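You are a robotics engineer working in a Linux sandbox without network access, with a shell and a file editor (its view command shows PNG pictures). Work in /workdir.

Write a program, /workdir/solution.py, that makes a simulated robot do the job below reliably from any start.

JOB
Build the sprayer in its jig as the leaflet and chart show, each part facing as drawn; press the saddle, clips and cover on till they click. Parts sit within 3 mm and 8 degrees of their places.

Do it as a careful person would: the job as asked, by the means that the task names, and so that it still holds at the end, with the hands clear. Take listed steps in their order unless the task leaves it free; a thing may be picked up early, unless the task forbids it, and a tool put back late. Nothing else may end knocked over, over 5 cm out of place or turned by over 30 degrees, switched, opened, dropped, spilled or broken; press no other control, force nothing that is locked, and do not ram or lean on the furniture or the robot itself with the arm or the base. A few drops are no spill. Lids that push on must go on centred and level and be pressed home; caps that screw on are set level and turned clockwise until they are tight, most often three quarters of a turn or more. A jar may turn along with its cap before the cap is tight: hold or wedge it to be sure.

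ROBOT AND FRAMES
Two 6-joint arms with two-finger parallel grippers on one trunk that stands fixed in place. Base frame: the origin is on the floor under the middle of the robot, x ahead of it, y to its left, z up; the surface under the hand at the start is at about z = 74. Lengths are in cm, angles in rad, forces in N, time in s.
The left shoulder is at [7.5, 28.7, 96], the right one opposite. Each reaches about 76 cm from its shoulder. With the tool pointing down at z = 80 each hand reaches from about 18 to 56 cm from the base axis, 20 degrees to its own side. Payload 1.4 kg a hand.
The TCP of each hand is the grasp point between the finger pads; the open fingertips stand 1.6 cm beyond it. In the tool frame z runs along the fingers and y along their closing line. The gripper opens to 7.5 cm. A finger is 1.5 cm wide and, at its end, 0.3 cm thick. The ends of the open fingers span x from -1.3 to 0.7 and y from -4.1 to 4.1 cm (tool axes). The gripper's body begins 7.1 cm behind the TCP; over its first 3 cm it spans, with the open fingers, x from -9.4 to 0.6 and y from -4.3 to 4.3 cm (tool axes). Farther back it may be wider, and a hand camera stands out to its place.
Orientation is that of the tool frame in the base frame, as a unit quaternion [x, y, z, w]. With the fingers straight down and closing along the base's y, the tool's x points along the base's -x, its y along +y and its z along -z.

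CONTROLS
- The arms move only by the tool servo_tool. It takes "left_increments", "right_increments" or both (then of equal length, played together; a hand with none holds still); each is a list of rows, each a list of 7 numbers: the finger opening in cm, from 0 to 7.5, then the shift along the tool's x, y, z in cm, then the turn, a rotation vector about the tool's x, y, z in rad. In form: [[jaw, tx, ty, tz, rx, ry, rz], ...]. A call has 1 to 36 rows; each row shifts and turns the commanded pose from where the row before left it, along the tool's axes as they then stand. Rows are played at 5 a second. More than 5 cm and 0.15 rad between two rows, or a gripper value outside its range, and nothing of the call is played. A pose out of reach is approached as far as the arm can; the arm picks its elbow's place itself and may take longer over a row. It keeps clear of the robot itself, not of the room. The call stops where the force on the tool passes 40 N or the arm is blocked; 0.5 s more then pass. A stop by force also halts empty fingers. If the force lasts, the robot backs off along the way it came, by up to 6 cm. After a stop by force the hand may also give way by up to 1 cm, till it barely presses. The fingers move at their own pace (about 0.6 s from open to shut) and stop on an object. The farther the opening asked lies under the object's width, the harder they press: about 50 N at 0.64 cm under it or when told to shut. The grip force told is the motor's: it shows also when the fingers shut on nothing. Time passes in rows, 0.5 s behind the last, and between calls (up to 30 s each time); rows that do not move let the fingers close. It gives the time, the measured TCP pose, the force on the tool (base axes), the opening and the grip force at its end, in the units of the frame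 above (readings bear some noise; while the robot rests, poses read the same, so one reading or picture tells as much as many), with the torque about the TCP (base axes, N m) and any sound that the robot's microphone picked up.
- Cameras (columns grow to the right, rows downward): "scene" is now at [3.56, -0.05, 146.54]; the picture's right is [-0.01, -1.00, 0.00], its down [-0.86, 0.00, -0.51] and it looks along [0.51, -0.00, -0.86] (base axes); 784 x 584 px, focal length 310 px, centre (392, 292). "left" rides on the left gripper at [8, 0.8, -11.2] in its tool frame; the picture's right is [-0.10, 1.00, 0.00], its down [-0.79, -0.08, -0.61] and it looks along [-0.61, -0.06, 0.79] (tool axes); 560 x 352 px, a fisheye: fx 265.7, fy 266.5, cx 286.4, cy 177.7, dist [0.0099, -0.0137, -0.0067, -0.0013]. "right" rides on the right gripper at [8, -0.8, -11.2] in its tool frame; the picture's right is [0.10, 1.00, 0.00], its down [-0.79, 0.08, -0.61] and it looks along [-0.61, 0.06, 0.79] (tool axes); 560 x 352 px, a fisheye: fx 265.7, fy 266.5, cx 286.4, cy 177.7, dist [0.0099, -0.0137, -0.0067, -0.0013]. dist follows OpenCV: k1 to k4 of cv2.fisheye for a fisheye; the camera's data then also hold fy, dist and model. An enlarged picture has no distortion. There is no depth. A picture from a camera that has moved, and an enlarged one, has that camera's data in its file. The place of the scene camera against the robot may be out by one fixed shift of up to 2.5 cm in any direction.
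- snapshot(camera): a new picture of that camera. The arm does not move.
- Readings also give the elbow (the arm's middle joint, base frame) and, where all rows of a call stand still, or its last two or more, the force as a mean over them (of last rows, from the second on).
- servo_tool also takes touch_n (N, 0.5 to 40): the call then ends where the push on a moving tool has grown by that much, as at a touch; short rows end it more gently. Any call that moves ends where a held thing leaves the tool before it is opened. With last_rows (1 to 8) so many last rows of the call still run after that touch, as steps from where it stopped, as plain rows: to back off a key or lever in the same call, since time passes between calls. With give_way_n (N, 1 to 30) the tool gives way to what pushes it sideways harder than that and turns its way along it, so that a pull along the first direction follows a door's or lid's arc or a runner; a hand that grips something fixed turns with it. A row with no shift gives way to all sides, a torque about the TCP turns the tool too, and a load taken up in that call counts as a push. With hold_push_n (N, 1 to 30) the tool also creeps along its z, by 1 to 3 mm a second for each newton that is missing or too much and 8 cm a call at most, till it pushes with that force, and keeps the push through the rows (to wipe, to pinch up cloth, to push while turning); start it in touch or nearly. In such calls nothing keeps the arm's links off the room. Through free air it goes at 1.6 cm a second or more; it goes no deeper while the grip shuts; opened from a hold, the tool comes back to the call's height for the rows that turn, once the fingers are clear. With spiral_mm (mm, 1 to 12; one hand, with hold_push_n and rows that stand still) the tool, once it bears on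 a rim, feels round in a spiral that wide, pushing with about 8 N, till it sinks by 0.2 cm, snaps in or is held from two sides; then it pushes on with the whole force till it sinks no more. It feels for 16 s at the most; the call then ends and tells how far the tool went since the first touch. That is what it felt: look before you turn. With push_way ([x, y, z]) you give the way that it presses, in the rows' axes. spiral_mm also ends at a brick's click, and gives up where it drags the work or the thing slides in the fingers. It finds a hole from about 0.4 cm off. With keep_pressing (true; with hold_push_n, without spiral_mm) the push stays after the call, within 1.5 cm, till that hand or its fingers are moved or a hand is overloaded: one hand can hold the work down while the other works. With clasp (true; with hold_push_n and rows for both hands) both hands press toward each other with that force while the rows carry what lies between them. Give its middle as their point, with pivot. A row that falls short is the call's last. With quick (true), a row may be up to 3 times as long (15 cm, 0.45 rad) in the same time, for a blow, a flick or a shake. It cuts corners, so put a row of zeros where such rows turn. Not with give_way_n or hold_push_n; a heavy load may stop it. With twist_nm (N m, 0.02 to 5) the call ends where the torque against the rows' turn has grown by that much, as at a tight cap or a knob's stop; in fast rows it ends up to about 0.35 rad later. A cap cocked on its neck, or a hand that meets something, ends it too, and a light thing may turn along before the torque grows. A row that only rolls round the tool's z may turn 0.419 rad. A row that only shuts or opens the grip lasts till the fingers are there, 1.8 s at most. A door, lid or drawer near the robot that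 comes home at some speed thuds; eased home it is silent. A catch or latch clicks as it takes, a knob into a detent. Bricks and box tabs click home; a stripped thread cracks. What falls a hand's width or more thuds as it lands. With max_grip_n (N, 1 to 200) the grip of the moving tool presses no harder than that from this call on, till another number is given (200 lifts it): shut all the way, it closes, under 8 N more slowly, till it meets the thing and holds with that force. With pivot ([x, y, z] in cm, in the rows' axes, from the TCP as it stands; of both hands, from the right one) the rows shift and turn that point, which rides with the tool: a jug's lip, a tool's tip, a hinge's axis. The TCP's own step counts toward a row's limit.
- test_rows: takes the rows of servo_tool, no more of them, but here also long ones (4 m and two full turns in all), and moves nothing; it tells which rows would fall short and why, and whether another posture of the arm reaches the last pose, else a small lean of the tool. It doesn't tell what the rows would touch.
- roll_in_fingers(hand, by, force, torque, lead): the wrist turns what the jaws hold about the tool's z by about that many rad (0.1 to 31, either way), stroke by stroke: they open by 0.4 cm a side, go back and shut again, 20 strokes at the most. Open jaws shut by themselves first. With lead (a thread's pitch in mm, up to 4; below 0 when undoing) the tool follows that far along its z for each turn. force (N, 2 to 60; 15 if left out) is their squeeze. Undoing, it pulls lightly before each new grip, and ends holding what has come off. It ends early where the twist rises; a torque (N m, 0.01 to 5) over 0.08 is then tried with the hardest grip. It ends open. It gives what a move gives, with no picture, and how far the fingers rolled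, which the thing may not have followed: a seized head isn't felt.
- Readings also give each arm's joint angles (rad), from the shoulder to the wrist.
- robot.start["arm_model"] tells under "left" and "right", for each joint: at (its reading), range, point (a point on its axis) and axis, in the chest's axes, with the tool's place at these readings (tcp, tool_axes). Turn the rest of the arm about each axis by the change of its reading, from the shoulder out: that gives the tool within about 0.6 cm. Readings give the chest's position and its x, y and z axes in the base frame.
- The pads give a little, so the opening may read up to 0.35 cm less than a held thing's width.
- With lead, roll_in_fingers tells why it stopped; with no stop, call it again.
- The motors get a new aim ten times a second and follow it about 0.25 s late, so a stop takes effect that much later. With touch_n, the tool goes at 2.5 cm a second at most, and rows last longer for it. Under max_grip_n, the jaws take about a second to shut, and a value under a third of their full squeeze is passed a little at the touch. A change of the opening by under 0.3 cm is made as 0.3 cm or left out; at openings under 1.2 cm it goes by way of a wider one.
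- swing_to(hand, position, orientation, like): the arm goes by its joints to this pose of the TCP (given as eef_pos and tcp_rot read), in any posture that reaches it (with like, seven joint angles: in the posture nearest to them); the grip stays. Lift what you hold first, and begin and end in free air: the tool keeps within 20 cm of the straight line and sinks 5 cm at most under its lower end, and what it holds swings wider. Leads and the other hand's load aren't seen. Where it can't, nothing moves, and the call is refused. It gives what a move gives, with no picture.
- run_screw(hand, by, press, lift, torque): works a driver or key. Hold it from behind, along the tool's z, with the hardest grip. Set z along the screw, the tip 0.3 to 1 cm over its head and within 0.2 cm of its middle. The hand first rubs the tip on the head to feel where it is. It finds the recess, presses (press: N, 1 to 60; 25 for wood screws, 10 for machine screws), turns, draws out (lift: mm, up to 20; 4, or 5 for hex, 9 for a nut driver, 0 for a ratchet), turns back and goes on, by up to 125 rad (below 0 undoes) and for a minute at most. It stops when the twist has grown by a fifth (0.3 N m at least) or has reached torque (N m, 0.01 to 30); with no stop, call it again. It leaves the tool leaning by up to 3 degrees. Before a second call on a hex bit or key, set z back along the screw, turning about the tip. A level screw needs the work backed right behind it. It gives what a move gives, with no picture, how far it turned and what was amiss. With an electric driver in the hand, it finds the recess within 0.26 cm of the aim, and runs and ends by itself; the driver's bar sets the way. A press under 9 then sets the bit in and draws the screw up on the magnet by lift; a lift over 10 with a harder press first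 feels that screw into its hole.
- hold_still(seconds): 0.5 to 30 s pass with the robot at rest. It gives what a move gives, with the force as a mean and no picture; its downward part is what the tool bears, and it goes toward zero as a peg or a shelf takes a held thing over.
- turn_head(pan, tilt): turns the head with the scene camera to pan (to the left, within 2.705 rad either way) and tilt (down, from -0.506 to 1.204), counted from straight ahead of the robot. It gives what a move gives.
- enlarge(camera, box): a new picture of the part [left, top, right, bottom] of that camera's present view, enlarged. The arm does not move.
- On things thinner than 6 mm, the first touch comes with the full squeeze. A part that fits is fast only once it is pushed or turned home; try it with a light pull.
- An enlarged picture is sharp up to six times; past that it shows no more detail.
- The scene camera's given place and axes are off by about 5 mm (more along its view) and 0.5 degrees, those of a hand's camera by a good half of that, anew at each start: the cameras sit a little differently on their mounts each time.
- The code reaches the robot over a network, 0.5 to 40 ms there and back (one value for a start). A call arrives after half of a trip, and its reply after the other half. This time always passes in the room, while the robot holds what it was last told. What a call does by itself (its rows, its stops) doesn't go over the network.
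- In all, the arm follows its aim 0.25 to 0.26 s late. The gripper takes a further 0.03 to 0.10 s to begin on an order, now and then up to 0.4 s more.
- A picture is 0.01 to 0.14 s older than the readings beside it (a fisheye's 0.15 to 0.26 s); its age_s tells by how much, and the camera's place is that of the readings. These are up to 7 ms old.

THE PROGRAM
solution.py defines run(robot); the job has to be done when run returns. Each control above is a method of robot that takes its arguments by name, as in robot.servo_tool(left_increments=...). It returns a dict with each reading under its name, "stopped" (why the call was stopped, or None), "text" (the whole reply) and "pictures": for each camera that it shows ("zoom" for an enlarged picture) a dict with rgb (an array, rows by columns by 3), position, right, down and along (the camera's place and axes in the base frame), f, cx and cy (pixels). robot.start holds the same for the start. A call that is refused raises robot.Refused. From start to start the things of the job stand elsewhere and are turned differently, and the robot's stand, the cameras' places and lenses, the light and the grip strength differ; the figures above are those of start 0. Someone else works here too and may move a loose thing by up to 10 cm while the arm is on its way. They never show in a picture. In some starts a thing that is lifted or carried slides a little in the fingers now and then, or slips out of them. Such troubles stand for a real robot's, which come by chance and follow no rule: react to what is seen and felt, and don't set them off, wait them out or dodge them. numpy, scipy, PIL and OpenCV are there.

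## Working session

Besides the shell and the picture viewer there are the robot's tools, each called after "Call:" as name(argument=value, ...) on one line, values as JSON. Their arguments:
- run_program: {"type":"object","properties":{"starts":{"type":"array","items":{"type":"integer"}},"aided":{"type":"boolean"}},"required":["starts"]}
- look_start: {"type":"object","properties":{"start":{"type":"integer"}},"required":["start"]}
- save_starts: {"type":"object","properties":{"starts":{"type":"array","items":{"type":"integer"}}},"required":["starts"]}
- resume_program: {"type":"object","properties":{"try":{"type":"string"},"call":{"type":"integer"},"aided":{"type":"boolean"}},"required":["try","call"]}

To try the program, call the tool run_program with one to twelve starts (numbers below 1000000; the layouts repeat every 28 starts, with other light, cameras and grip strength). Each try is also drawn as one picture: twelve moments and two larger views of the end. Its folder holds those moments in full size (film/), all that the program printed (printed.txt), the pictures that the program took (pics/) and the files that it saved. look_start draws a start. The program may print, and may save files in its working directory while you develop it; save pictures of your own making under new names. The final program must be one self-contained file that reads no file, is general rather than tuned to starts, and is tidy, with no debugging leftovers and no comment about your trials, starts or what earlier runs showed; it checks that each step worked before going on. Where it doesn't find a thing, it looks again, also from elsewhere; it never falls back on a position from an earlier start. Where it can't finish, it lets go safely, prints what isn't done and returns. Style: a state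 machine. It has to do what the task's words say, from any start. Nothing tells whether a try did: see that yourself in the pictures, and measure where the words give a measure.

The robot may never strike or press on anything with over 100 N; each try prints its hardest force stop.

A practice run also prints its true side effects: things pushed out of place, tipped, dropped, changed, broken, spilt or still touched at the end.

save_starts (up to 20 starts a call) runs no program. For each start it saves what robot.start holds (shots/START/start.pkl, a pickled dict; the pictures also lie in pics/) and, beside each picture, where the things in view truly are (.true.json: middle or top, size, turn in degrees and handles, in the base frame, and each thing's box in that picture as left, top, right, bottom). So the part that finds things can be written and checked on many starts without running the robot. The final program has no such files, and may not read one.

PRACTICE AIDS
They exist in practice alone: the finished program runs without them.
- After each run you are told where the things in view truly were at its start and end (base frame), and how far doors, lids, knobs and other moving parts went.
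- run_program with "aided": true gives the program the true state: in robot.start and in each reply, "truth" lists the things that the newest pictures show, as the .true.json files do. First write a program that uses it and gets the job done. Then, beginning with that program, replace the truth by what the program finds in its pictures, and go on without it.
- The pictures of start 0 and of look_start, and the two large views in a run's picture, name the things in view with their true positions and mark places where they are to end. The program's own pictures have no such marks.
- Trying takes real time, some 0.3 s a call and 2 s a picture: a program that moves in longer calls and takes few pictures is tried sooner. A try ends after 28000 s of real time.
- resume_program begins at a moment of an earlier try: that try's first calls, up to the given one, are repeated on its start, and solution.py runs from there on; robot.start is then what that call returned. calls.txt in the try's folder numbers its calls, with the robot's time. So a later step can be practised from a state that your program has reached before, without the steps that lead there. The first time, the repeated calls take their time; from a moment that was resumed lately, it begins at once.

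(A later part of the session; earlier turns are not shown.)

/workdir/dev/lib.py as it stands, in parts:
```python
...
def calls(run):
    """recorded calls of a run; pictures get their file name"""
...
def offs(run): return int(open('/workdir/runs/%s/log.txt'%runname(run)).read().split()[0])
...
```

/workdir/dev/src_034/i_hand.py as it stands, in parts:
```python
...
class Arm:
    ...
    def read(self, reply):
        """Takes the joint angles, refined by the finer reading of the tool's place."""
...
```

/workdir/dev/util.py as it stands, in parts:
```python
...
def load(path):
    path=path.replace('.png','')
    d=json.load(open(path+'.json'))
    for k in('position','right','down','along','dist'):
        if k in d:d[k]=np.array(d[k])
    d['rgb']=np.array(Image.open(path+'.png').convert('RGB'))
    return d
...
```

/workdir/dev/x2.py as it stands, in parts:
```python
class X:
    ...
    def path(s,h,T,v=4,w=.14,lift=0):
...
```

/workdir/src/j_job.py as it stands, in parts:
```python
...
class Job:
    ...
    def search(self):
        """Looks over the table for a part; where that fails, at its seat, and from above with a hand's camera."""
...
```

View /tmp/a.png

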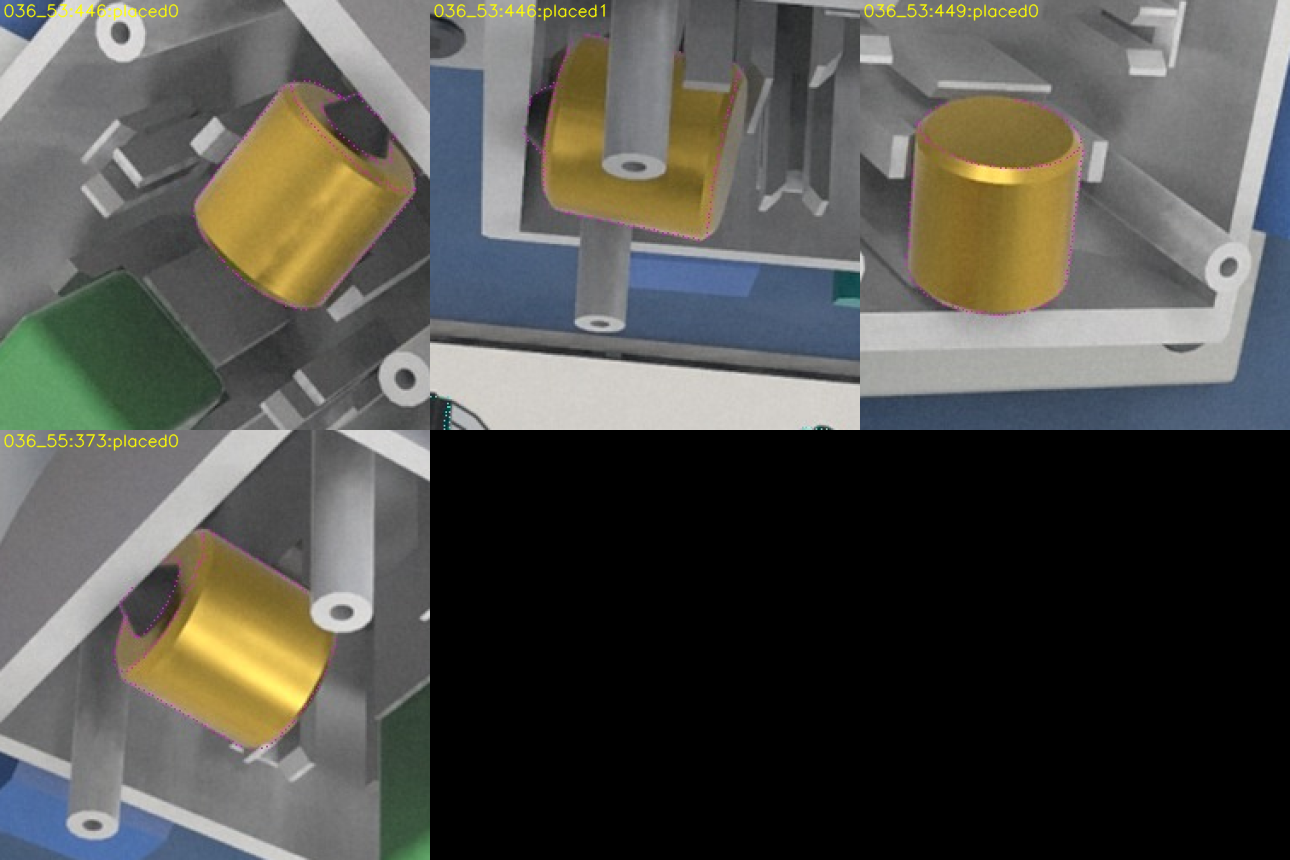

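```bash
cd /workdir/dev; cat > t.py <<'E'
from lib import *
import os,re
for run in sorted(os.listdir('/workdir/runs')):
    if run[:3]<'024' or not os.path.exists(f'/workdir/runs/{run}/log.txt'): continue
    log=open(f'/workdir/runs/{run}/log.txt').read()
    m=re.search(r'(\d+) t=\d+ real=\d+ accept brass jet',log)
    if not m: continue
    n0=int(m.group(1))-offs(run)
    mine=re.findall(r'placed0 [\d.]+ \[[^]]*\] (\[[^]]*\])',log[:m.start()])[-1]
    f=open(f'/workdir/runs/{run}/calls.pkl','rb');n=0;L=[]
    while True:
        try:name,k,r,_=pickle.load(f)
        except EOFError:break
        n+=1
        L+=[(x['tilt'],x['yaw'],x['foot_top_z'][1]-x['foot_top_z'][0],x['centre'][2]) for x in r.get('truth') or [] if x['name']=='brass jet' and n>=n0]
    if L: L=np.array(L);print(run,mine,'first',L[0],'mean',L.mean(0),'last',L[-1],len(L))
E
python3 t.py
```

```text
024_start0 [8.40 -0.20 -0.60] first [ 72.  -91.    2.2  77.9] mean [ 68.552 -90.918   2.285  77.9  ] last [ 68.  -91.    2.3  77.9] 621
024_start1 [4.30 0.10 -1.00] first [ 46.  -90.    2.4  77.9] mean [ 45.806 -90.277   2.399  77.9  ] last [ 45.  -93.    2.4  77.9] 708
025_start10 [7.40 0.10 -0.20] first [ 90.  -91.    1.7  77.9] mean [ 90.    -90.495   1.79   77.9  ] last [ 90.  -90.    1.8  77.9] 798
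025_start2 [5.70 0.10 -0.60] first [ 24.  -91.    2.3  77.9] mean [ 23.974 -90.177   2.3    77.942] last [ 24.  -90.    2.3  78. ] 378
025_start3 [7.70 0.20 -0.80] first [ 37.  -89.    2.4  77.9] mean [ 41.624 -90.041   2.4    77.9  ] last [ 45.  -91.    2.4  77.9] 860
025_start4 [7.80 -0.00 -0.60] first [ 35.  -92.    2.4  77.9] mean [ 34.878 -92.      2.4    77.9  ] last [ 35.  -92.    2.4  77.9] 196
025_start9 [3.50 0.10 -0.80] first [ 23.  -90.    2.3  77.9] mean [ 22.993 -90.      2.3    77.9  ] last [ 23.  -90.    2.3  77.9] 584
027_start11 [8.20 -0.10 0.40] first [ 24.  -90.    2.3  77.9] mean [ 23.092 -89.334   2.286  77.9  ] last [ 23.  -89.    2.3  77.9] 887
027_start13 [5.40 0.10 -5.70] first [ 12.  -96.    2.1  77.9] mean [ 12.962 -97.72    2.1    77.917] last [ 14.  -99.    2.1  77.9] 572
027_start4 [4.60 -0.00 -0.10] first [ 48.  -90.    2.5  77.9] mean [ 48.  -90.    2.5  77.9] last [ 48.  -90.    2.5  77.9] 146
027_start5 [7.00 0.20 -1.20] first [ 23.  -91.    2.2  77.9] mean [ 22.996 -90.573   2.259  77.901] last [ 23.  -90.    2.3  77.9] 515
027_start6 [4.30 0.10 0.20] first [ 24.  -90.    2.3  77.9] mean [ 24.027 -90.485   2.3    77.9  ] last [ 24.  -91.    2.3  77.9] 369
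027_start7 [8.20 -0.10 -0.80] first [ 23.  -90.    2.3  77.9] mean [ 22.898 -90.293   2.281  77.9  ] last [ 20.  -97.    2.1  77.9] 796
027_start8 [3.40 -0.10 -0.80] first [ 46.  -90.    2.4  77.9] mean [ 45.82  -89.68    2.423  77.91 ] last [ 45.  -91.    2.4  77.9] 632
029_start0 [7.80 -0.20 -0.40] first [ 23.  -90.    2.2  77.9] mean [ 22.915 -89.818   2.29   77.9  ] last [ 21.  -78.    2.3  77.9] 697
029_start15 [5.00 -0.00 -1.10] first [ 51.  -90.    2.3  78. ] mean [ 46.16  -90.876   2.392  77.908] last [ 46.  -90.    2.4  77.9] 732
029_start18 [7.30 -0.10 1.80] first [ 88.  -87.    1.8  77.9] mean [ 89.942 -89.18    1.8    77.9  ] last [ 90.  -90.    1.8  77.9] 828
029_start19 [3.80 0.00 -0.10] first [ 45.  -89.    2.4  77.9] mean [ 45.958 -90.502   2.399  77.9  ] last [ 46.  -90.    2.4  77.9] 826
029_start32 [2.40 -0.00 0.70] first [ 67.  -89.    2.2  77.9] mean [ 67.983 -89.866   2.29   77.9  ] last [ 68.  -90.    2.3  77.9] 768
029_start34 [2.50 0.00 5.90] first [ 24.  -84.    2.3  77.9] mean [ 23.124 -88.746   2.294  77.9  ] last [ 23.  -90.    2.3  77.9] 615
029_start42 [4.50 0.10 -1.30] first [ 23.  -90.    2.3  77.9] mean [ 22.995 -89.743   2.299  77.9  ] last [ 23.  -89.    2.3  77.9] 642
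032_start37 [8.20 0.00 0.90] first [ 23.  -91.    2.2  77.9] mean [ 23.    -90.75    2.278  77.9  ] last [ 23.  -90.    2.3  77.9] 508
032_start38 [10.10 0.10 0.40] first [ 44.  -91.    2.4  77.9] mean [ 45.176 -89.911   2.398  77.9  ] last [ 46.  -89.    2.4  77.9] 797
032_start39 [6.90 -0.10 -0.60] first [ 44.  -91.    2.5  78. ] mean [ 45.402 -90.555   2.493  77.975] last [ 46.  -88.    2.4  77.9] 564
032_start41 [8.40 0.10 -1.10] first [ 29.  -91.    2.3  77.9] mean [ 23.993 -90.536   2.279  77.9  ] last [ 24.  -89.    2.3  77.9] 599
032_start56 [8.20 -0.20 -0.20] first [ 20.  -91.    2.2  77.9] mean [ 22.713 -90.434   2.275  77.9  ] last [ 23.  -91.    2.3  77.9] 470
032_start58 [5.90 0.00 -0.10] first [ 30.  -90.    2.4  77.9] mean [ 31.312 -85.294   2.496  77.938] last [ 38.  -79.    2.5  77.9] 853
032_start59 [2.70 0.10 0.20] first [ 45.  -89.    2.4  77.9] mean [ 45.667 -90.121   2.397  77.9  ] last [ 46.  -91.    2.4  77.9] 721
032_start60 [8.70 -0.00 2.60] first [ 48.  -89.    2.4  77.9] mean [ 45.976 -89.93    2.4    77.9  ] last [ 46.  -90.    2.4  77.9] 924
032_start68 [2.90 0.00 3.90] first [ 77.  -87.    2.1  78. ] mean [ 71.425 -88.316   2.221  77.983] last [ 68.  -90.    2.3  77.9] 652
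034_start35 [7.70 -0.10 0.20] first [ 23.  -91.    2.3  77.9] mean [ 22.78  -89.564   2.299  77.9  ] last [ 18.  -78.    2.3  77.9] 769
034_start36 [3.00 -0.10 3.60] first [ 46.  -86.    2.3  77.9] mean [ 45.981 -88.939   2.396  77.9  ] last [ 46.  -90.    2.4  77.9] 692
034_start43 [8.00 0.00 0.60] first [ 46.  -90.    2.4  77.9] mean [ 45.99  -89.091   2.4    77.9  ] last [ 46.  -86.    2.4  77.9] 308
034_start45 [5.80 -0.10 1.30] first [ 26.  -88.    2.3  77.9] mean [ 24.548 -88.998   2.29   77.944] last [ 23.  -88.    2.2  77.9] 531
034_start46 [7.50 -0.00 -3.20] first [114.  -94.    2.3  77.9] mean [113.073 -91.859   2.27   77.9  ] last [114.  -96.    2.3  77.9] 629
034_start47 [4.40 -0.00 -0.50] first [ 44.  -91.    2.5  78. ] mean [ 44.734 -90.823   2.5    77.997] last [ 46.  -90.    2.5  77.9] 564
034_start57 [6.30 0.00 -1.30] first [  5.  -92.    1.7  77.9] mean [  6.357 -90.823   1.777  77.908] last [  8.  -89.    1.8  77.9] 644
034_start58 [4.90 0.10 -0.00] first [ 30.  -90.    2.3  77.9] mean [ 27.898 -89.825   2.3    77.9  ] last [ 24.  -88.    2.3  77.9] 532
034_start61 [3.20 0.10 -0.60] first [  7.  -90.    1.8  77.9] mean [  6.681 -91.888   1.797  77.9  ] last [  7.  -93.    1.8  77.9] 543
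034_start62 [5.90 0.00 1.90] first [ 26.  -88.    2.3  77.9] mean [ 24.684 -90.367   2.285  77.955] last [ 23.  -92.    2.3  77.9] 570
034_start70 [4.60 0.10 0.40] first [  7.  -88.    1.8  77.9] mean [  6.857 -89.056   1.796  77.9  ] last [  7.  -89.    1.8  77.9] 643
```

```bash
cd /workdir/runs; for r in 02[4-9]* 03*; do [ -f $r/log.txt ] && sed -n '/check brass jet/,/accept brass jet/p' $r/log.txt | grep -E "placed0" | sed -E 's/.*placed0 ([0-9.]+) \[([^]]*)\] \[([^]]*)\].*/\1 \2 \3/' ; done > /tmp/j.txt; python3 -c "
import numpy as np
a=np.loadtxt('/tmp/j.txt'); a=a[(abs(a[:,4])<20)&(a[:,0]>.55)]
a=a[np.argsort(a[:,2])]
for c in np.array_split(a,8): print(c.mean(0).round(2), c[:,4].std().round(1),len(c))
"; sed -n 58,125p ../src/e_models.py
```

```text
[ 0.65  0.03 -0.05 -0.04  7.65  0.02  1.65] 3.0 13
[ 0.7   0.02 -0.04 -0.04  9.05 -0.09 -1.92] 3.4 13
[ 0.69  0.02 -0.04 -0.04  7.92  0.08  2.28] 2.9 13
[ 0.65  0.02 -0.04 -0.03  8.3   0.02  1.41] 2.4 13
[ 0.69  0.01 -0.04 -0.04  6.56 -0.02 -0.37] 1.3 13
[ 0.66  0.   -0.03 -0.04  6.84 -0.    1.08] 3.1 13
[ 0.66  0.03 -0.02 -0.05  9.    0.06  4.23] 5.4 12
[ 6.600e-01  8.000e-02  2.000e-02 -1.000e-02  1.679e+01  2.500e-01
  2.416e+01] 1.8 12

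def ledges(axis, place, reach, bed, floor, top):
    """The two pockets that take the legs of a clip whose width lies along the axis."""
    pieces = []
    for way in (-1, 1):
        spans = [about(place[axis], 0.657), sorted(place[1 - axis] + way * np.array(reach))]
        pieces += guides(axis, place[axis], 0.657, 0.25, spans[1], floor, top)
        pieces.append(box(spans[axis], spans[1 - axis], (floor, bed), 'grey'))
    return pieces


SEATS = {'water pump': (BARREL, 2.053, 0.14), 'pump motor': (BARREL, 6.706, 0.04),
         'inlet valve': (BARREL, -5.994, 0.29), 'inline filter': (BARREL, -2.294, 0.045),
         'brass jet': (BARREL, -9.551, 0.047), 'lamp board': (BARREL, -7.947, 0.05),
         'trigger switch': (2.143, 4.003, 0.27), 'battery cell': (-3.276, 7.509, 0.25),
         'charging board': (-8.09, 4.702, 0.0), 'control board': (-3.022, 0.768, 0.0),
         'far cell clip': (-1.77, 7.509, 0.6), 'near cell clip': (-4.778, 7.509, 0.6),
         'motor saddle': (BARREL, 6.706, 0.64), 'vented cover': (0, 0, 0)}


def shell_solid():
    deep, floor = -2.3, -1.64
    pieces = [rod(1.42, 0, 2.13, 2.89, 'grey', (-6.02, 0.05), bevel=0.1),
              prism(circle(0.3, (-6.02, 0.05), 8), 0, 1.6, 2.13, 'grey', sharp=False)]
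    for way in (-1, 1):
        end = [(3.25, 0), (8.75, 0), (8.5, -1.2), (7.2, -2.2), (4.8, -2.2), (3.5, -1.2)]
        pieces += [box(sorted(BARREL + way * np.array([2.75, 3.05])), (-11.1, 11.1), (-0.5, 0), 'grey'),
                   box(sorted(BARREL + way * np.array([3.05, 3.25])), (-0.24, 9.38), (-0.5, 0), 'grey'),
                   prism(end, 1, *sorted((way * 10.7, way * 11.1)), 'grey')]
    for a in np.arange(8) * np.pi / 8:
        section = [(BARREL + r * math.cos(t), -0.45 - (r - 1.0) * math.sin(t))
                   for r, t in ((2.75, a), (3.05, a), (3.05, a + np.pi / 8), (2.75, a + np.pi / 8))]
        pieces.append(prism(section, 1, -11.1, 11.1, 'grey', sharp=False))
    for outer, inner, low in ((handle_outline(), handle_outline(-0.31), floor),
                              (window_outline(0.31), window_outline(), -1.95)):
        pieces += loft([(outer, low), (outer, 0), (inner, 0), (inner, low)], 'grey')
    pieces += loft([(handle_outline(-0.2), -1.95), (handle_outline(), floor), (window_outline(0.1), floor),
                    (window_outline(0.1), -1.95)], 'grey', sharp=False)
    for outside, inside, way in ((0.19, 0.5, 1), (9.31, 9.0, -1)):
        pieces += [box((1.4, 2.9), sorted((outside, inside)), (floor, 0), 'grey'),
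                   prism([(2.9, inside), (1.9, inside), (2.9, inside + way)], 2, floor, 0, 'grey', sharp=False)]
    for posts, top in ((BARREL_POSTS, 1.165), (HANDLE_POSTS, 1.05)):
        pieces += [rod(0.265, 2, -1.5, top, 'grey', at, sides=12) for at in posts]
    pieces += cradle(0, SEATS['pump motor'], (1.387, 2.136), -1.31, (8.307, 5.104), deep)
    pieces += cradle(0, SEATS['water pump'], (1.336, 1.784), -1.16, (3.252, 1.851), deep)
    pieces += cradle(0, SEATS['inline filter'], (0.935, 1.63), -0.855, (-1.196, -3.39), deep)
    pieces += cradle(0, SEATS['inlet valve'], (0.937, 1.136), -0.76, (-5.243, -6.746), deep)
    pieces += cradle(0, SEATS['brass jet'], (0.835, 0.836), -0.753, (-9.149,), deep)
    pieces += cradle(1, SEATS['lamp board'], (1.738, 0.113), -1.55, (4.546, 7.454), deep)
    pieces += cradle(1, SEATS['battery cell'], (3.294, 0.938), -0.653, (-0.368, -6.184), floor, top=0.26)
    pieces += cradle(0, SEATS['trigger switch'], (0.354, 1.435), -0.75, (5.0, 3.0), floor)
    pieces += cradle(1, SEATS['control board'], (3.548, 0.113), -1.3, (0.187, -6.231), floor)
    pieces += cradle(0, SEATS['charging board'], (0.113, 2.04), -1.3, (6.41, 3.0), floor)
    for name in ('far cell clip', 'near cell clip'):
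        pieces += ledges(0, SEATS[name], (0.956, 1.416), -0.25, floor, 0.15)
    return Solid(pieces + ledges(1, SEATS['motor saddle'], (1.416, 1.877), -0.36, deep, 0.05))


def cover_solid():
    pieces = []
    for radius, top, span in ((3.05, 2.53, (-11.1, 11.1)), (3.25, 2.75, (-0.24, 9.38))):
        dome = [(BARREL + radius * math.cos(a), 0.7 + (top - 0.7) * math.sin(a)) for a in np.linspace(0, np.pi, 17)]
        pieces.append(prism([(BARREL + radius, 0)] + dome + [(BARREL - radius, 0)], 1, *span, 'white'))
    edge = [(0, 0)] + [(0.26 * (1 - math.cos(a)), 1.68 + 0.26 * math.sin(a)) for a in np.linspace(0, np.pi / 2, 4)]
    pieces += loft([(handle_outline(-inset, 4.5), z) for inset, z in edge]
                   + [(window_outline(inset), z) for inset, z in edge[::-1]], 'white')
    return Solid(pieces + [rod(0.32, 2, 1.93, 1.944, 'any', at, sides=12) for at in HANDLE_POSTS])
```

```bash
cd /workdir/dev; cat > t.py <<'E'
from lib import *
import os,re,bisect
for run in sorted(os.listdir('/workdir/runs')):
    if run[:3]<'027' or not os.path.exists(f'/workdir/runs/{run}/log.txt'): continue
    log=open(f'/workdir/runs/{run}/log.txt').read()
    m=re.search(r'(\d+) t=\d+ real=\d+ accept brass jet',log)
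    if not m: continue
    o=offs(run);n0=int(m.group(1))
    S=[(int(a),b) for a,b in re.findall(r'^(\d+) t=\d+ real=\d+ (.*)$',log,re.M)]
    f=open(f'/workdir/runs/{run}/calls.pkl','rb');n=o-1;last=None;out=[];sh=-90
    while True:
        try:name,k,r,_=pickle.load(f)
        except EOFError:break
        n+=1
        for x in r.get('truth') or []:
            if x['name']=='lower shell': sh=x['yaw']
        for x in r.get('truth') or []:
            if x['name']=='brass jet' and n>=n0:
                y=x['yaw']-sh
                if last is None or abs(y-last)>=3:
                    st=S[bisect.bisect_left([s[0] for s in S],n)-1][1].split()
                    out.append('%+d@%d:%s-%s'%(y,n,st[0],st[-1] if st[-1]!='board' else st[1]));last=y
    if len(out)>1: print(run,' '.join(out)[:330])
E
python3 t.py
```

```text
027_start11 +1@404:check-jet +5@1063:insert-cover +2@1194:press-cover
027_start13 -6@485:check-jet -9@1022:insert-cover
027_start5 -1@358:check-jet +2@784:insert-saddle
027_start7 +0@325:check-jet -6@1086:insert-cover
027_start8 +0@389:check-jet +3@465:release-lamp +0@672:insert-clip
029_start0 +0@316:check-jet +12@984:insert-cover
029_start18 +3@364:check-jet +0@815:insert-clip
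029_start19 +0@327:check-jet -3@816:insert-clip +0@994:insert-clip
029_start34 +6@372:check-jet +2@587:insert-charging
032_start58 +0@353:check-jet +3@687:insert-control +7@934:insert-saddle +10@964:approach-saddle
032_start68 +4@398:check-jet +1@759:align-clip
034_start35 +0@357:check-jet +12@1093:carry-cover
034_start36 +4@365:check-jet +1@571:insert-control
034_start43 +0@367:check-jet +3@604:press-control
034_start46 -4@368:check-jet -1@630:insert-charging -5@966:insert-cover
034_start57 -1@551:check-jet +2@1128:release-cover
034_start58 +0@376:check-jet +4@872:insert-cover
034_start61 +0@293:check-jet -3@651:insert-clip
034_start62 +3@378:check-jet -2@777:insert-clip
034_start70 +2@547:check-jet -1@953:align-saddle +2@983:insert-saddle -1@998:insert-saddle
```

```bash
cd /workdir/runs; ls 036_start51 036_start51/film | tr '\n' ' '; ls 034_start46/pics | tail -3; sed -n '/carry vented cover/,$p' 034_start46/log.txt | cut -c1-150 | head -70
```

```text
036_start51: calls.pkl calls.txt film film.png fits.pkl log.txt ov pics printed.txt solution.py states  036_start51/film: 00_0s.png 01_36s.png 02_82s.png 03_155s.png 04_229s.png 05_358s.png 06_500s.png 07_767s.png 08_897s.png 09_1049s.png 10_1295s.png 11_1450s.png 987_zoom.png
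990_zoom.json
990_zoom.png
925 t=1349 real=1819 carry vented cover
926 t=1353 real=1824 align vented cover
    927 held 0.62 [0.004 -0.003 -0.006] [-0.000 0.000 0.000] n323 s-0.0%
    927 base 0.59 [0.09 -0.03 -0.12] [0.00 0.10 -0.10] n298 s0.0%
    align [0.45 0.00 -0.30] [0.72 -1.04 -0.24]
    933 held 0.60 [-0.002 0.004 0.004] [0.000 -0.000 -0.000] n321 s-0.0%
    933 base 0.60 [0.12 -0.02 0.18] [-0.10 -0.10 -0.10] n241 s0.0%
    align [0.21 0.17 0.28] [0.71 -0.32 0.02]
    936 held 0.63 [0.001 0.003 -0.001] [-0.000 0.000 -0.000] n319 s-0.0%
    936 base 0.60 [0.06 0.07 0.11] [0.000 -0.000 -0.000] n265 s-0.0%
    align [0.03 0.04 0.25] [-0.17 -0.22 -0.12]
939 t=1365 real=1846 insert vented cover
      step [0.16 0.16 0.92] [-0.20 0.50 0.20]
      step [0.03 0.12 0.87] [-2.50 -2.20 0.30]
      push [-0.01 0.09 0.82] [0.40 1.00 2.80]
      push [-0.02 0.06 0.76] [0.00 0.10 3.40]
    946 held 0.63 [0.001 -0.006 -0.006] [-0.00 0.10 -0.10] n314 s-0.0%
    946 base 0.57 [-0.12 -0.07 -0.26] [-0.00 0.10 0.10] n301 s0.0%
    inserted rise 0.40 [0.10 0.12 1.43]
      step [0.09 0.07 1.01] [4.30 5.60 0.40]
      step [0.11 0.09 0.96] [-0.20 -1.40 0.30]
      push [0.10 0.08 0.92] [-0.30 0.70 2.80]
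      push [0.11 0.09 0.80] [-2.60 -1.80 3.00]
    960 held 0.65 [-0.001 -0.002 0.002] [-0.10 -0.10 0.00] n317 s-0.0%
    960 base 0.59 [0.004 -0.008 -0.033] [-0.00 0.10 -0.00] n281 s0.0%
    inserted rise 0.40 [0.33 0.09 1.23]
      step [-0.02 0.06 0.19] [-6.80 -6.80 0.00]
      step [0.03 0.11 0.06] [0.10 0.00 1.60]
    968 held 0.57 [-0.007 -0.001 0.011] [-0.00 -0.10 -0.00] n308 s-0.0%
    968 base 0.55 [0.03 0.04 0.16] [-0.10 0.00 0.00] n181 s-0.0%
    inserted rise 0.40 [-0.21 0.08 0.30]
968 t=1406 real=1922 release vented cover
    released 2.26 [-0.001 -0.006 -0.025]
    TRUTH vented cover [0.10 0.17 0.21] yaw 0 tilt 0
972 t=1413 real=1929 check vented cover
    973 base 0.66 [-0.09 -0.01 0.11] [0.40 0.00 0.20] n229 s-0.0%
    975 base 0.61 [0.02 -0.03 -0.12] [-0.20 -0.30 0.00] n231 s0.0%
    975 placed0 0.79 [-0.17 0.11 0.22] [-0.10 -0.10 -0.30] n766 s-0.1%
    CHECK vented cover 0.28 0.26
975 t=1419 real=1936 mend vented cover
975 t=1419 real=1936 press vented cover
    press left [57.38 7.57 81.84] t25 az-24 r0 sl2.8
    978 base 0.62 [-0.07 0.26 0.05] [0.40 0.10 0.20] n78 s-0.0%
    touch [-0.001 0.020 -0.037] [0.00 -1.50 0.50]
    push 17 [-0.48 0.22 1.05] [-0.70 0.00 15.90] 0
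    TRUTH vented cover [0.20 0.17 0.21] yaw 0 tilt 0
    touch [-0.049 -0.049 -0.009] [-0.40 0.50 0.10]
    REPLY 1447.40 None ['heard'] ['heard: snap']
    push 23 [-0.78 0.27 0.67] [1.40 -0.50 23.20] 1
    TRUTH vented cover [0.10 0.07 0.01] yaw 0 tilt 0
991 t=1454 real=1968 check vented cover
    992 base 0.65 [0.16 -0.29 0.04] [-0.10 -0.10 -0.30] n76 s0.0%
    994 base 0.60 [0.03 0.11 -0.13] [0.40 -0.30 -0.00] n186 s0.0%
    994 placed0 0.85 [-0.13 0.10 0.02] [-0.20 -0.10 -0.10] n828 s0.1%
    CHECK vented cover 0.11 0.26
994 t=1459 real=1976 accept vented cover
    FINAL vented cover [0.10 0.07 0.01] yaw 0 tilt 0
994 t=1459 real=1976 choose vented cover
994 t=1459 real=1976 finish vented cover
```

```bash
cd /workdir/dev; cat > t.py <<'E'
import re,glob,collections
tab=collections.defaultdict(list)
for f in sorted(glob.glob('/workdir/runs/03[2-6]*/log.txt')):
    log=open(f).read()
    for m in re.finditer(r'^\d+ t=\d+ real=\d+ insert (.*)\n((?:  .*\n)*)\d+ t=\d+ real=\d+ (\w+)',log,re.M):
        ins=re.findall(r'inserted rise \S+ \[(.*)\]',m.group(2))
        if not ins: continue
        tab[m.group(1)].append((len(ins),m.group(3),[round(float(x),2) for x in ins[-1].split()[:2]],f.split('/')[3]))
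for k,v in tab.items():
    print(k,''.join(str(x[0]) if x[1]=='release' else 'X' for x in v))
for k in ('vented cover','lower shell'): print(k,[(x[3][2:].replace('start',''),x[0],x[2]) for x in tab[k] if x[0]>1])
E
python3 t.py
```

```text
lower shell 1111111111111111111111111121111211511
water pump 111111121111112111211111111114111111
pump motor 1111111111111111211111111111111111
inlet valve 11111112111111143111241111111121111
inline filter 1121111111111111111111111111111111
brass jet 11111111111111111111111111111112
lamp board 1121111111X111211111111111711111211111111111111111121
trigger switch 1111111111111X1111131111111112111
battery cell 11111111111111111111111111111111
charging board 3111111741111111111211214111212
control board 1111131311112111112121711111121111
far cell clip 1221111111111111111111121111113X311
near cell clip 1111111113X3111111111111111111111
motor saddle 1X11113X3411X1731X111111X2131111112X3
vented cover 11111111113111111111112113
vented cover [('4_46', 3, [-0.21, 0.08]), ('6_100', 2, [0.07, -0.15]), ('6_98', 3, [-0.19, -0.0])]
lower shell [('5_22', 2, [0.11, 0.04]), ('6_100', 2, [0.09, 0.03]), ('6_53', 5, [-0.08, -0.07])]
```

```bash
cd /workdir/dev; sed -n '/^class Kind/,/^def pad/p' ../src/e_models.py; grep -n "bench.seat\|self.seat(" ../src/*.py | cut -c1-170
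```

```text
class Kind:
    """What is known of a sort of part: its shape, where to hold it, its symmetry and how it can lie."""

    def __init__(self, pieces, paint, pads, entry, round_axis=None, two_way=False, snaps=False,
                 weight_at=(0, 0, 0), press_at=(), solid_pieces=0):
        self.solid = pieces if isinstance(pieces, Solid) else Solid(pieces)
        self.paint, self.pads, self.entry = PAINT[paint], pads, entry
        self.round_axis, self.snaps = round_axis, snaps
        self.weight_at = np.array(weight_at, float)
        self.press_at = press_at or [(0, 0, self.solid.hi[2])]
        self.reach = np.linalg.norm(self.solid.corners, axis=1).max()
        self.large, self.thin = bool(self.reach > 8), bool(min(self.solid.hi - self.solid.lo) < 0.55)
        self.flat_axis = np.argmin(self.solid.hi - self.solid.lo)
        self.body = Solid(pieces[:solid_pieces]) if solid_pieces else self.solid
        rolls = np.eye(3)[None] if round_axis is None else spin(round_axis, np.arange(24) * np.pi / 12)
        self.twins = pose(np.concatenate([rolls, rolls @ rz(np.pi)]) if two_way else rolls)
        downs = []
        for down in (-EZ,) if self.large else (-EZ, EZ, -EX, EX, -EY, EY):
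            if not any((self.twins[:, :3, :3] @ down @ other > 0.99).any() for other in downs):
                downs.append(down)
        self.lies = [aligning(down, -EZ) for down in downs]

    def lying(self, rot, at=(0, 0, 0)):
        """The pose with this turn in which the part's lowest corner is as high as the point."""
        return pose(rot, at - EZ * (self.solid.corners @ rot[2]).min())

    @functools.cache
    def ways_to_lie(self):
        """All poses on a level surface that look different, in steps of 15 degrees."""
        poses = []
        for lie, yaw in itertools.product(self.lies, np.arange(24) * np.pi / 12):
            T = self.lying(rz(yaw) @ lie)
            looks = (T @ self.twins)[:, :3, :3]
            if all((looks * other[:3, :3]).sum((1, 2)).max() < 2.99 for other in poses):
                poses.append(T)
        return poses

    def nearest_twin(self, T, other):
        """The pose that looks like T and is turned least from the other."""
        twins = T @ self.twins
        T = twins[(twins[:, :3, :3] * other[:3, :3]).sum((1, 2)).argmax()]
        if self.round_axis is None:
            return T
        axis = self.round_axis
        return pose(aligning(other[:3, axis], T[:3, axis]) @ other[:3, :3], T[:3, 3])

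    def apart(self, T, other):
        """Distance and angle between two poses of the part."""
        T = self.nearest_twin(T, other)
        return norm(T[:3, 3] - other[:3, 3]), norm(rotvec(T @ inv(other)))

    def levelled(self, T):
        """The nearest pose in which the part lies on a face, and the angle to it."""
        if self.round_axis is None:
            ups = np.vstack([T[:3, :3].T, -T[:3, :3].T])
        else:
            axis = T[:3, self.round_axis]
            ups = unit([axis, -axis, EZ - axis * axis[2]])
        up = ups[ups[:, 2].argmax()]
        return pose(aligning(up, EZ) @ T[:3, :3], T[:3, 3]), angle_between(up, EZ)


def square(u, v):
    return (-u, u), (-v, v)


def arch_pads(axis, outer, inner, half_height):
    top = inner + 0.25
    legs = [(sorted((way * inner, way * (top + outer) / 2)), (-half_height, half_height)) for way in (-1, 1)]
    return [pad(axis, outer, ((-0.6, 0.6), (-half_height, half_height - 0.2))),
            pad(1 - axis, 0.6, ((-top, top), (half_height - 0.25, half_height)), *legs)]


def handle_pads(z):
    return [Pad(1, (0.19, 1.70), [((-6.3, 0.4), z)]), Pad(1, (5.70, 9.31), [((-6.3, 0.4), z)]),
            Pad(0, (-9.25, -7.23), [((2.6, 4.8), z)])]


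PUMP = Kind([box((-1.29, 1.29), (-0.78, 1.75), (-1.3, 1.3), 'black', bevel=0.15),
             box((-1.29, 1.29), (-1.75, -0.78), (-1.3, 1.3), 'cream', bevel=0.15),
             rod(0.3, 1, -2.29, -1.75, 'cream', (0, -0.11), bevel=0.04, sides=16),
             box((-0.19, 0.19), (0.465, 1.465), (1.3, 1.305), 'white'),
             prism([(-0.64, 0.465), (0.64, 0.465), (0, -0.4)], 2, 1.3, 1.305, 'white')],
            'black', [pad(1, 1.75, square(1.15, 1.15)), pad(0, 1.3, square(1.6, 1.15)),
                      pad(2, 1.3, square(1.15, 1.6))], entry=1.11)
MOTOR = Kind(banded(1.35, 1, (-2.1, 1.46, 2.1), ('silver', 'red'))
             + [rod(0.35, 1, -2.77, -2.1, 'brass', bevel=0.04, sides=16)],
             'red', [pad(0, 1.35, square(2.0, 0)), pad(1, 2.1, square(1.2, 0.5), square(0.5, 1.2), square(0.9, 0.9))],
             entry=0.91, round_axis=1)
VALVE = Kind([box((-0.9, 0.9), (-1.1, 1.1), (-1.05, 1.05), 'green', bevel=0.13),
              rod(0.35, 0, -2.42, -0.9, 'green', (0, -0.05), bevel=0.05, sides=16)],
             'green', [pad(1, 1.1, square(0.8, 0.95)), pad(0, 0.9, square(1.0, 0.95)), pad(2, 1.05, square(0.8, 1.0))],
             entry=0.71)
FILTER = Kind(banded(0.9, 1, (-1.6, -1.41, -1.11, 1.11, 1.41, 1.6), ('orange', 'white') * 2 + ('orange',)),
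              'orange', [pad(0, 0.9, square(1.5, 0)), pad(1, 1.6, square(0.8, 0.3), square(0.3, 0.8), square(0.6, 0.6))],
              entry=0.45, round_axis=1, two_way=True)
JET = Kind([rod(0.8, 1, -0.8, 0.8, 'brass', bevel=0.11), prism(circle(0.79), 1, -0.805, 0.805, 'olive', sharp=False),
            Piece(ring(circle(0.42, sides=16), 1, -0.8), ring(circle(0.2, sides=16), 1, -1.1), 'black')],
           'brass', [pad(0, 0.8, square(0.75, 0)), Pad(1, (-1.1, 0.8), [square(0.2, 0.2)])], entry=0.36, round_axis=1)
LAMP = Kind([box((-1.7, 1.7), (-0.08, 0.08), (-1.6, 1.6), 'navy')]
            + [box(about(0.8 * math.cos(a), 0.18), (-0.28, -0.08), about(1.09 * math.sin(a), 0.18), 'cream', bevel=0.02)
               for a in np.arange(6) * np.pi / 3],
            'navy', [pad(1, 0.08, square(1.7, 1.6)), pad(0, 1.7, square(0, 1.6))], entry=1.5, solid_pieces=1)
SWITCH = Kind([box((-0.31, 0.31), (-1.4, 1.4), (-1.02, 1.02), 'black', bevel=0.06),
               box((-0.21, 0.21), (-0.3, 0.3), (1.02, 1.28), 'red', bevel=0.05)],
              'black', [pad(0, 0.31, square(1.35, 1.0)), pad(1, 1.4, square(0.25, 1.0))], entry=0.71, two_way=True)
CELL = Kind(banded(0.9, 0, (-3.25, 2.0, 3.13, 3.25), ('purple', 'red', 'purple'))
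            + [prism(circle(0.78, sides=12), 0, -3.255, 3.255, 'any', sharp=False)],
            'purple', [pad(1, 0.9, square(3.1, 0)), pad(0, 3.25, square(0.8, 0.3), square(0.3, 0.8), square(0.6, 0.6))],
            entry=0.3, round_axis=0)
CHARGER = Kind([box((-0.08, 0.08), (-2, 2), (-1.3, 1.3), 'red'),
                box((-0.39, -0.08), (-0.45, 0.45), (0.02, 0.77), 'silver', bevel=0.03),
                box((-0.22, -0.08), (0.81, 1.2), (0.28, 0.74), 'black')],
               'red', [pad(0, 0.08, square(2.0, 1.3)), pad(1, 2.0, square(0, 1.3))], entry=1.25)
CONTROL = Kind([box((-3.5, 3.5), (-0.08, 0.08), (-1.3, 1.3), 'green'),
                box((0.61, 1.81), (0.08, 0.3), (-0.16, 0.86), 'black', bevel=0.02),
                box((-1.36, -0.67), (0.08, 0.34), (-0.12, 0.52), 'silver', bevel=0.03),
                box((-2.38, -1.88), (0.08, 0.355), (-0.15, 0.49), 'cream', bevel=0.02)],
               'green', [pad(1, 0.08, square(3.5, 1.3)), pad(0, 3.5, square(0, 1.3))], entry=1.25)
CLIP = Kind(arch(1, 1.36, 0.945, 0.84, 'teal'), 'teal', arch_pads(1, 1.36, 0.945, 0.84),
            entry=0.4, two_way=True, snaps=True, weight_at=(0, 0, 0.2))
SADDLE = Kind(arch(0, 1.81, 1.4, 1.01, 'yellow'), 'yellow', arch_pads(0, 1.81, 1.4, 1.01),
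              entry=0.41, two_way=True, snaps=True, weight_at=(0, 0, 0.3))
ARCHES = CLIP, SADDLE
SHELL = Kind(shell_solid(), 'grey', handle_pads((-1.6, 0)), entry=2.1, weight_at=(3.0, 1.7, -1.0))
COVER = Kind(cover_solid(), 'white', handle_pads((0, 1.68)), entry=1.17, snaps=True, weight_at=(3.0, 1.7, 1.3),
             press_at=[(2.0, 1.0, 1.94), (BARREL, -6.0, 2.53), (BARREL, 6.0, 2.75), (-8.2, 4.0, 1.94)])

LEAFLET = [('lower shell', SHELL), ('water pump', PUMP), ('pump motor', MOTOR), ('inlet valve', VALVE),
           ('inline filter', FILTER), ('brass jet', JET), ('lamp board', LAMP), ('trigger switch', SWITCH),
           ('battery cell', CELL), ('charging board', CHARGER), ('control board', CONTROL),
           ('far cell clip', CLIP), ('near cell clip', CLIP), ('motor saddle', SADDLE), ('vented cover', COVER)]

TABLE = Solid([box((-100, 200), (-200, 200), (TABLE_Z - 4, TABLE_Z), 'table', sharp=False)])
JIG = jig_solid()
KITTING_BOARDS = {
    1: kitting_board([(0, (2.6, 8.05), 1.12, 1.45, 0.5), (0, (2.6, -8.5), 0.82, 1.1, 0.4),
                      (0, (-2.6, -3.0), 0.75, 0.56, 0.4)], [(1, (-2.6, 2.5), 1.45)]),
    -1: kitting_board([(1, (0, 9.8), 0.82, 2.3, 0.4), (0, (2.6, -8.5), 0.38, 1.0, 0.8)],
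                      [(1, (0, 4.6), 3.2), (0, (2.6, -1.5), 1.7)])}
SLOTS = {LAMP: (1, (-2.6, 2.5, 1.6)), CONTROL: (-1, (0, 4.6, 1.3)), CHARGER: (-1, (2.6, -1.5, 1.3))}

# ---------------------------------------------------------------- shape of a hand, in the tool's frame

# Cross sections of a finger: z, back and front edge in x, inner and outer face from the jaw line.
FINGER = np.array([(1.58, -0.58, 0.56, 0.0, 0.23), (-1.2, -3.1, 0.58, 0.03, 0.68), (-3.6, -5.35, 0.6, 0.12, 1.62),
                   (-4.5, -6.5, 0.6, 0.15, 2.0), (-5.3, -9.4, 0.6, 0.2, 2.3), (-7.1, -9.4, 0.6, 0.2, 2.5)])


def finger_at(z, column):
    return np.interp(z, FINGER[::-1, 0], FINGER[::-1, column])


def hand_solid(gap):
    pieces = []
    for way in (-1, 1):
        rings = [[(x, way * (gap / 2 + y), z) for x, y in rectangle((back, front), (inner, outer))]
                 for z, back, front, inner, outer in FINGER]
        pieces += [Piece(a, b, 'hand', bevel=0.06, sharp=a[0][2] > -2) for a, b in zip(rings, rings[1:])]
    return Solid(pieces + [box((-9.4, 0.7), (-4.6, 4.6), (-10, -6.7), 'hand', sharp=False)])


def camera_mount(side):
    right, along = unit([-0.098 * side, 0.995, 0]), unit([-0.609, -0.06 * side, 0.791])
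    return pose(np.stack([right, np.cross(along, right), along], 1), (8, 0.8 * side, -11.18))


def finger_points():
    """Points over the front part of one finger: x, y from the jaw line, z, and y as a share of its thickness."""
    points = []
    for z in np.r_[np.arange(1.6, 0, -0.15), np.arange(0, -4.6, -0.35)]:
        back, front, outer = finger_at(z, 1) - 0.03, finger_at(z, 2) + 0.04, finger_at(z, 4) + 0.04
        across = np.linspace(back, front, 2 + int((front - back) / (0.15 if z > 1.5 else 0.45 if z > -1 else 0.9)))
        points += [(x, outer, z, 1) for x in across]
        points += [(x, share * outer, z, share) for x in (across if z > 1.5 else (back, front))
                   for share in ((0, 0.25, 0.5, 0.75) if z > 1.5 else (0, 0.35, 0.7) if z > 0 else (0, 0.5))]
    return np.array(points)


def body_points(side):
    """Points round the gripper's body, the wrist and the camera."""
    palm = [(x, y, z) for x in np.linspace(-9.4, 0.6, 5) for y in np.linspace(-4.5, 4.5, 5) for z in (-7.0, -9.5)
            if z > -8 or abs(y) > 4 or x in (-9.4, 0.6)]
    heels = [(x, y, z) for x, z in ((-9.4, -5.3), (-7.5, -4.8)) for y in np.linspace(-3.5, 3.5, 5)]
    wrist = [(x, y, z) for z, radius in ((-13, 3.2), (-18, 5.0), (-23, 5.0)) for x, y in circle(radius, (-4.4, 0), 6)]
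    cube = apply(camera_mount(side), list(itertools.product((-1.4, 1.4), (-1.4, 1.4), (-2.9, 0))))
    return np.vstack([palm, heels, wrist, cube, [(x, 0.4 * side, -12.5) for x in (2, 5)]])


FINGER_POINTS = finger_points()
BODY_POINTS = {side: body_points(side) for side in (1, -1)}
../src/g_bench.py:50:        relief = Relief(self.things(but) + [(p.solid, self.seat(p)) for p in built])
../src/h_plan.py:242:    kind, seat = part.kind, bench.seat(part)
../src/h_plan.py:335:    room = Relief([(SHELL.solid, bench.seat(bench.shell))])
../src/j_job.py:146:            part.T = bench.seat(part)
../src/j_job.py:246:            if part.measured and part.kind.apart(part.T, bench.seat(part))[0] < 0.5:
../src/j_job.py:390:        seat = self.part.kind.nearest_twin(self.bench.seat(self.part), self.move.target)
../src/j_job.py:402:        place = self.bench.seat(self.part) if self.move.stop == 'seat' else self.move.target
../src/j_job.py:541:        seat = part.kind.nearest_twin(self.bench.seat(part), part.T)
../src/j_job.py:566:            shift, angle = kind.apart(fit.T, bench.seat(part))
../src/j_job.py:567:            for k, view in enumerate(views): note_fit(self, 'placed%d' % k, view, part, kind.nearest_twin(bench.seat(part), fit.T), fit.T, fit.score, 
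../src/j_job.py:583:        part, seat = self.part, self.bench.seat(self.part)
../src/j_job.py:612:        T = kind.nearest_twin(part.T, bench.seat(part))
../src/j_job.py:639:        part.T, part.built = part.T if part is bench.shell else bench.seat(part), True
```

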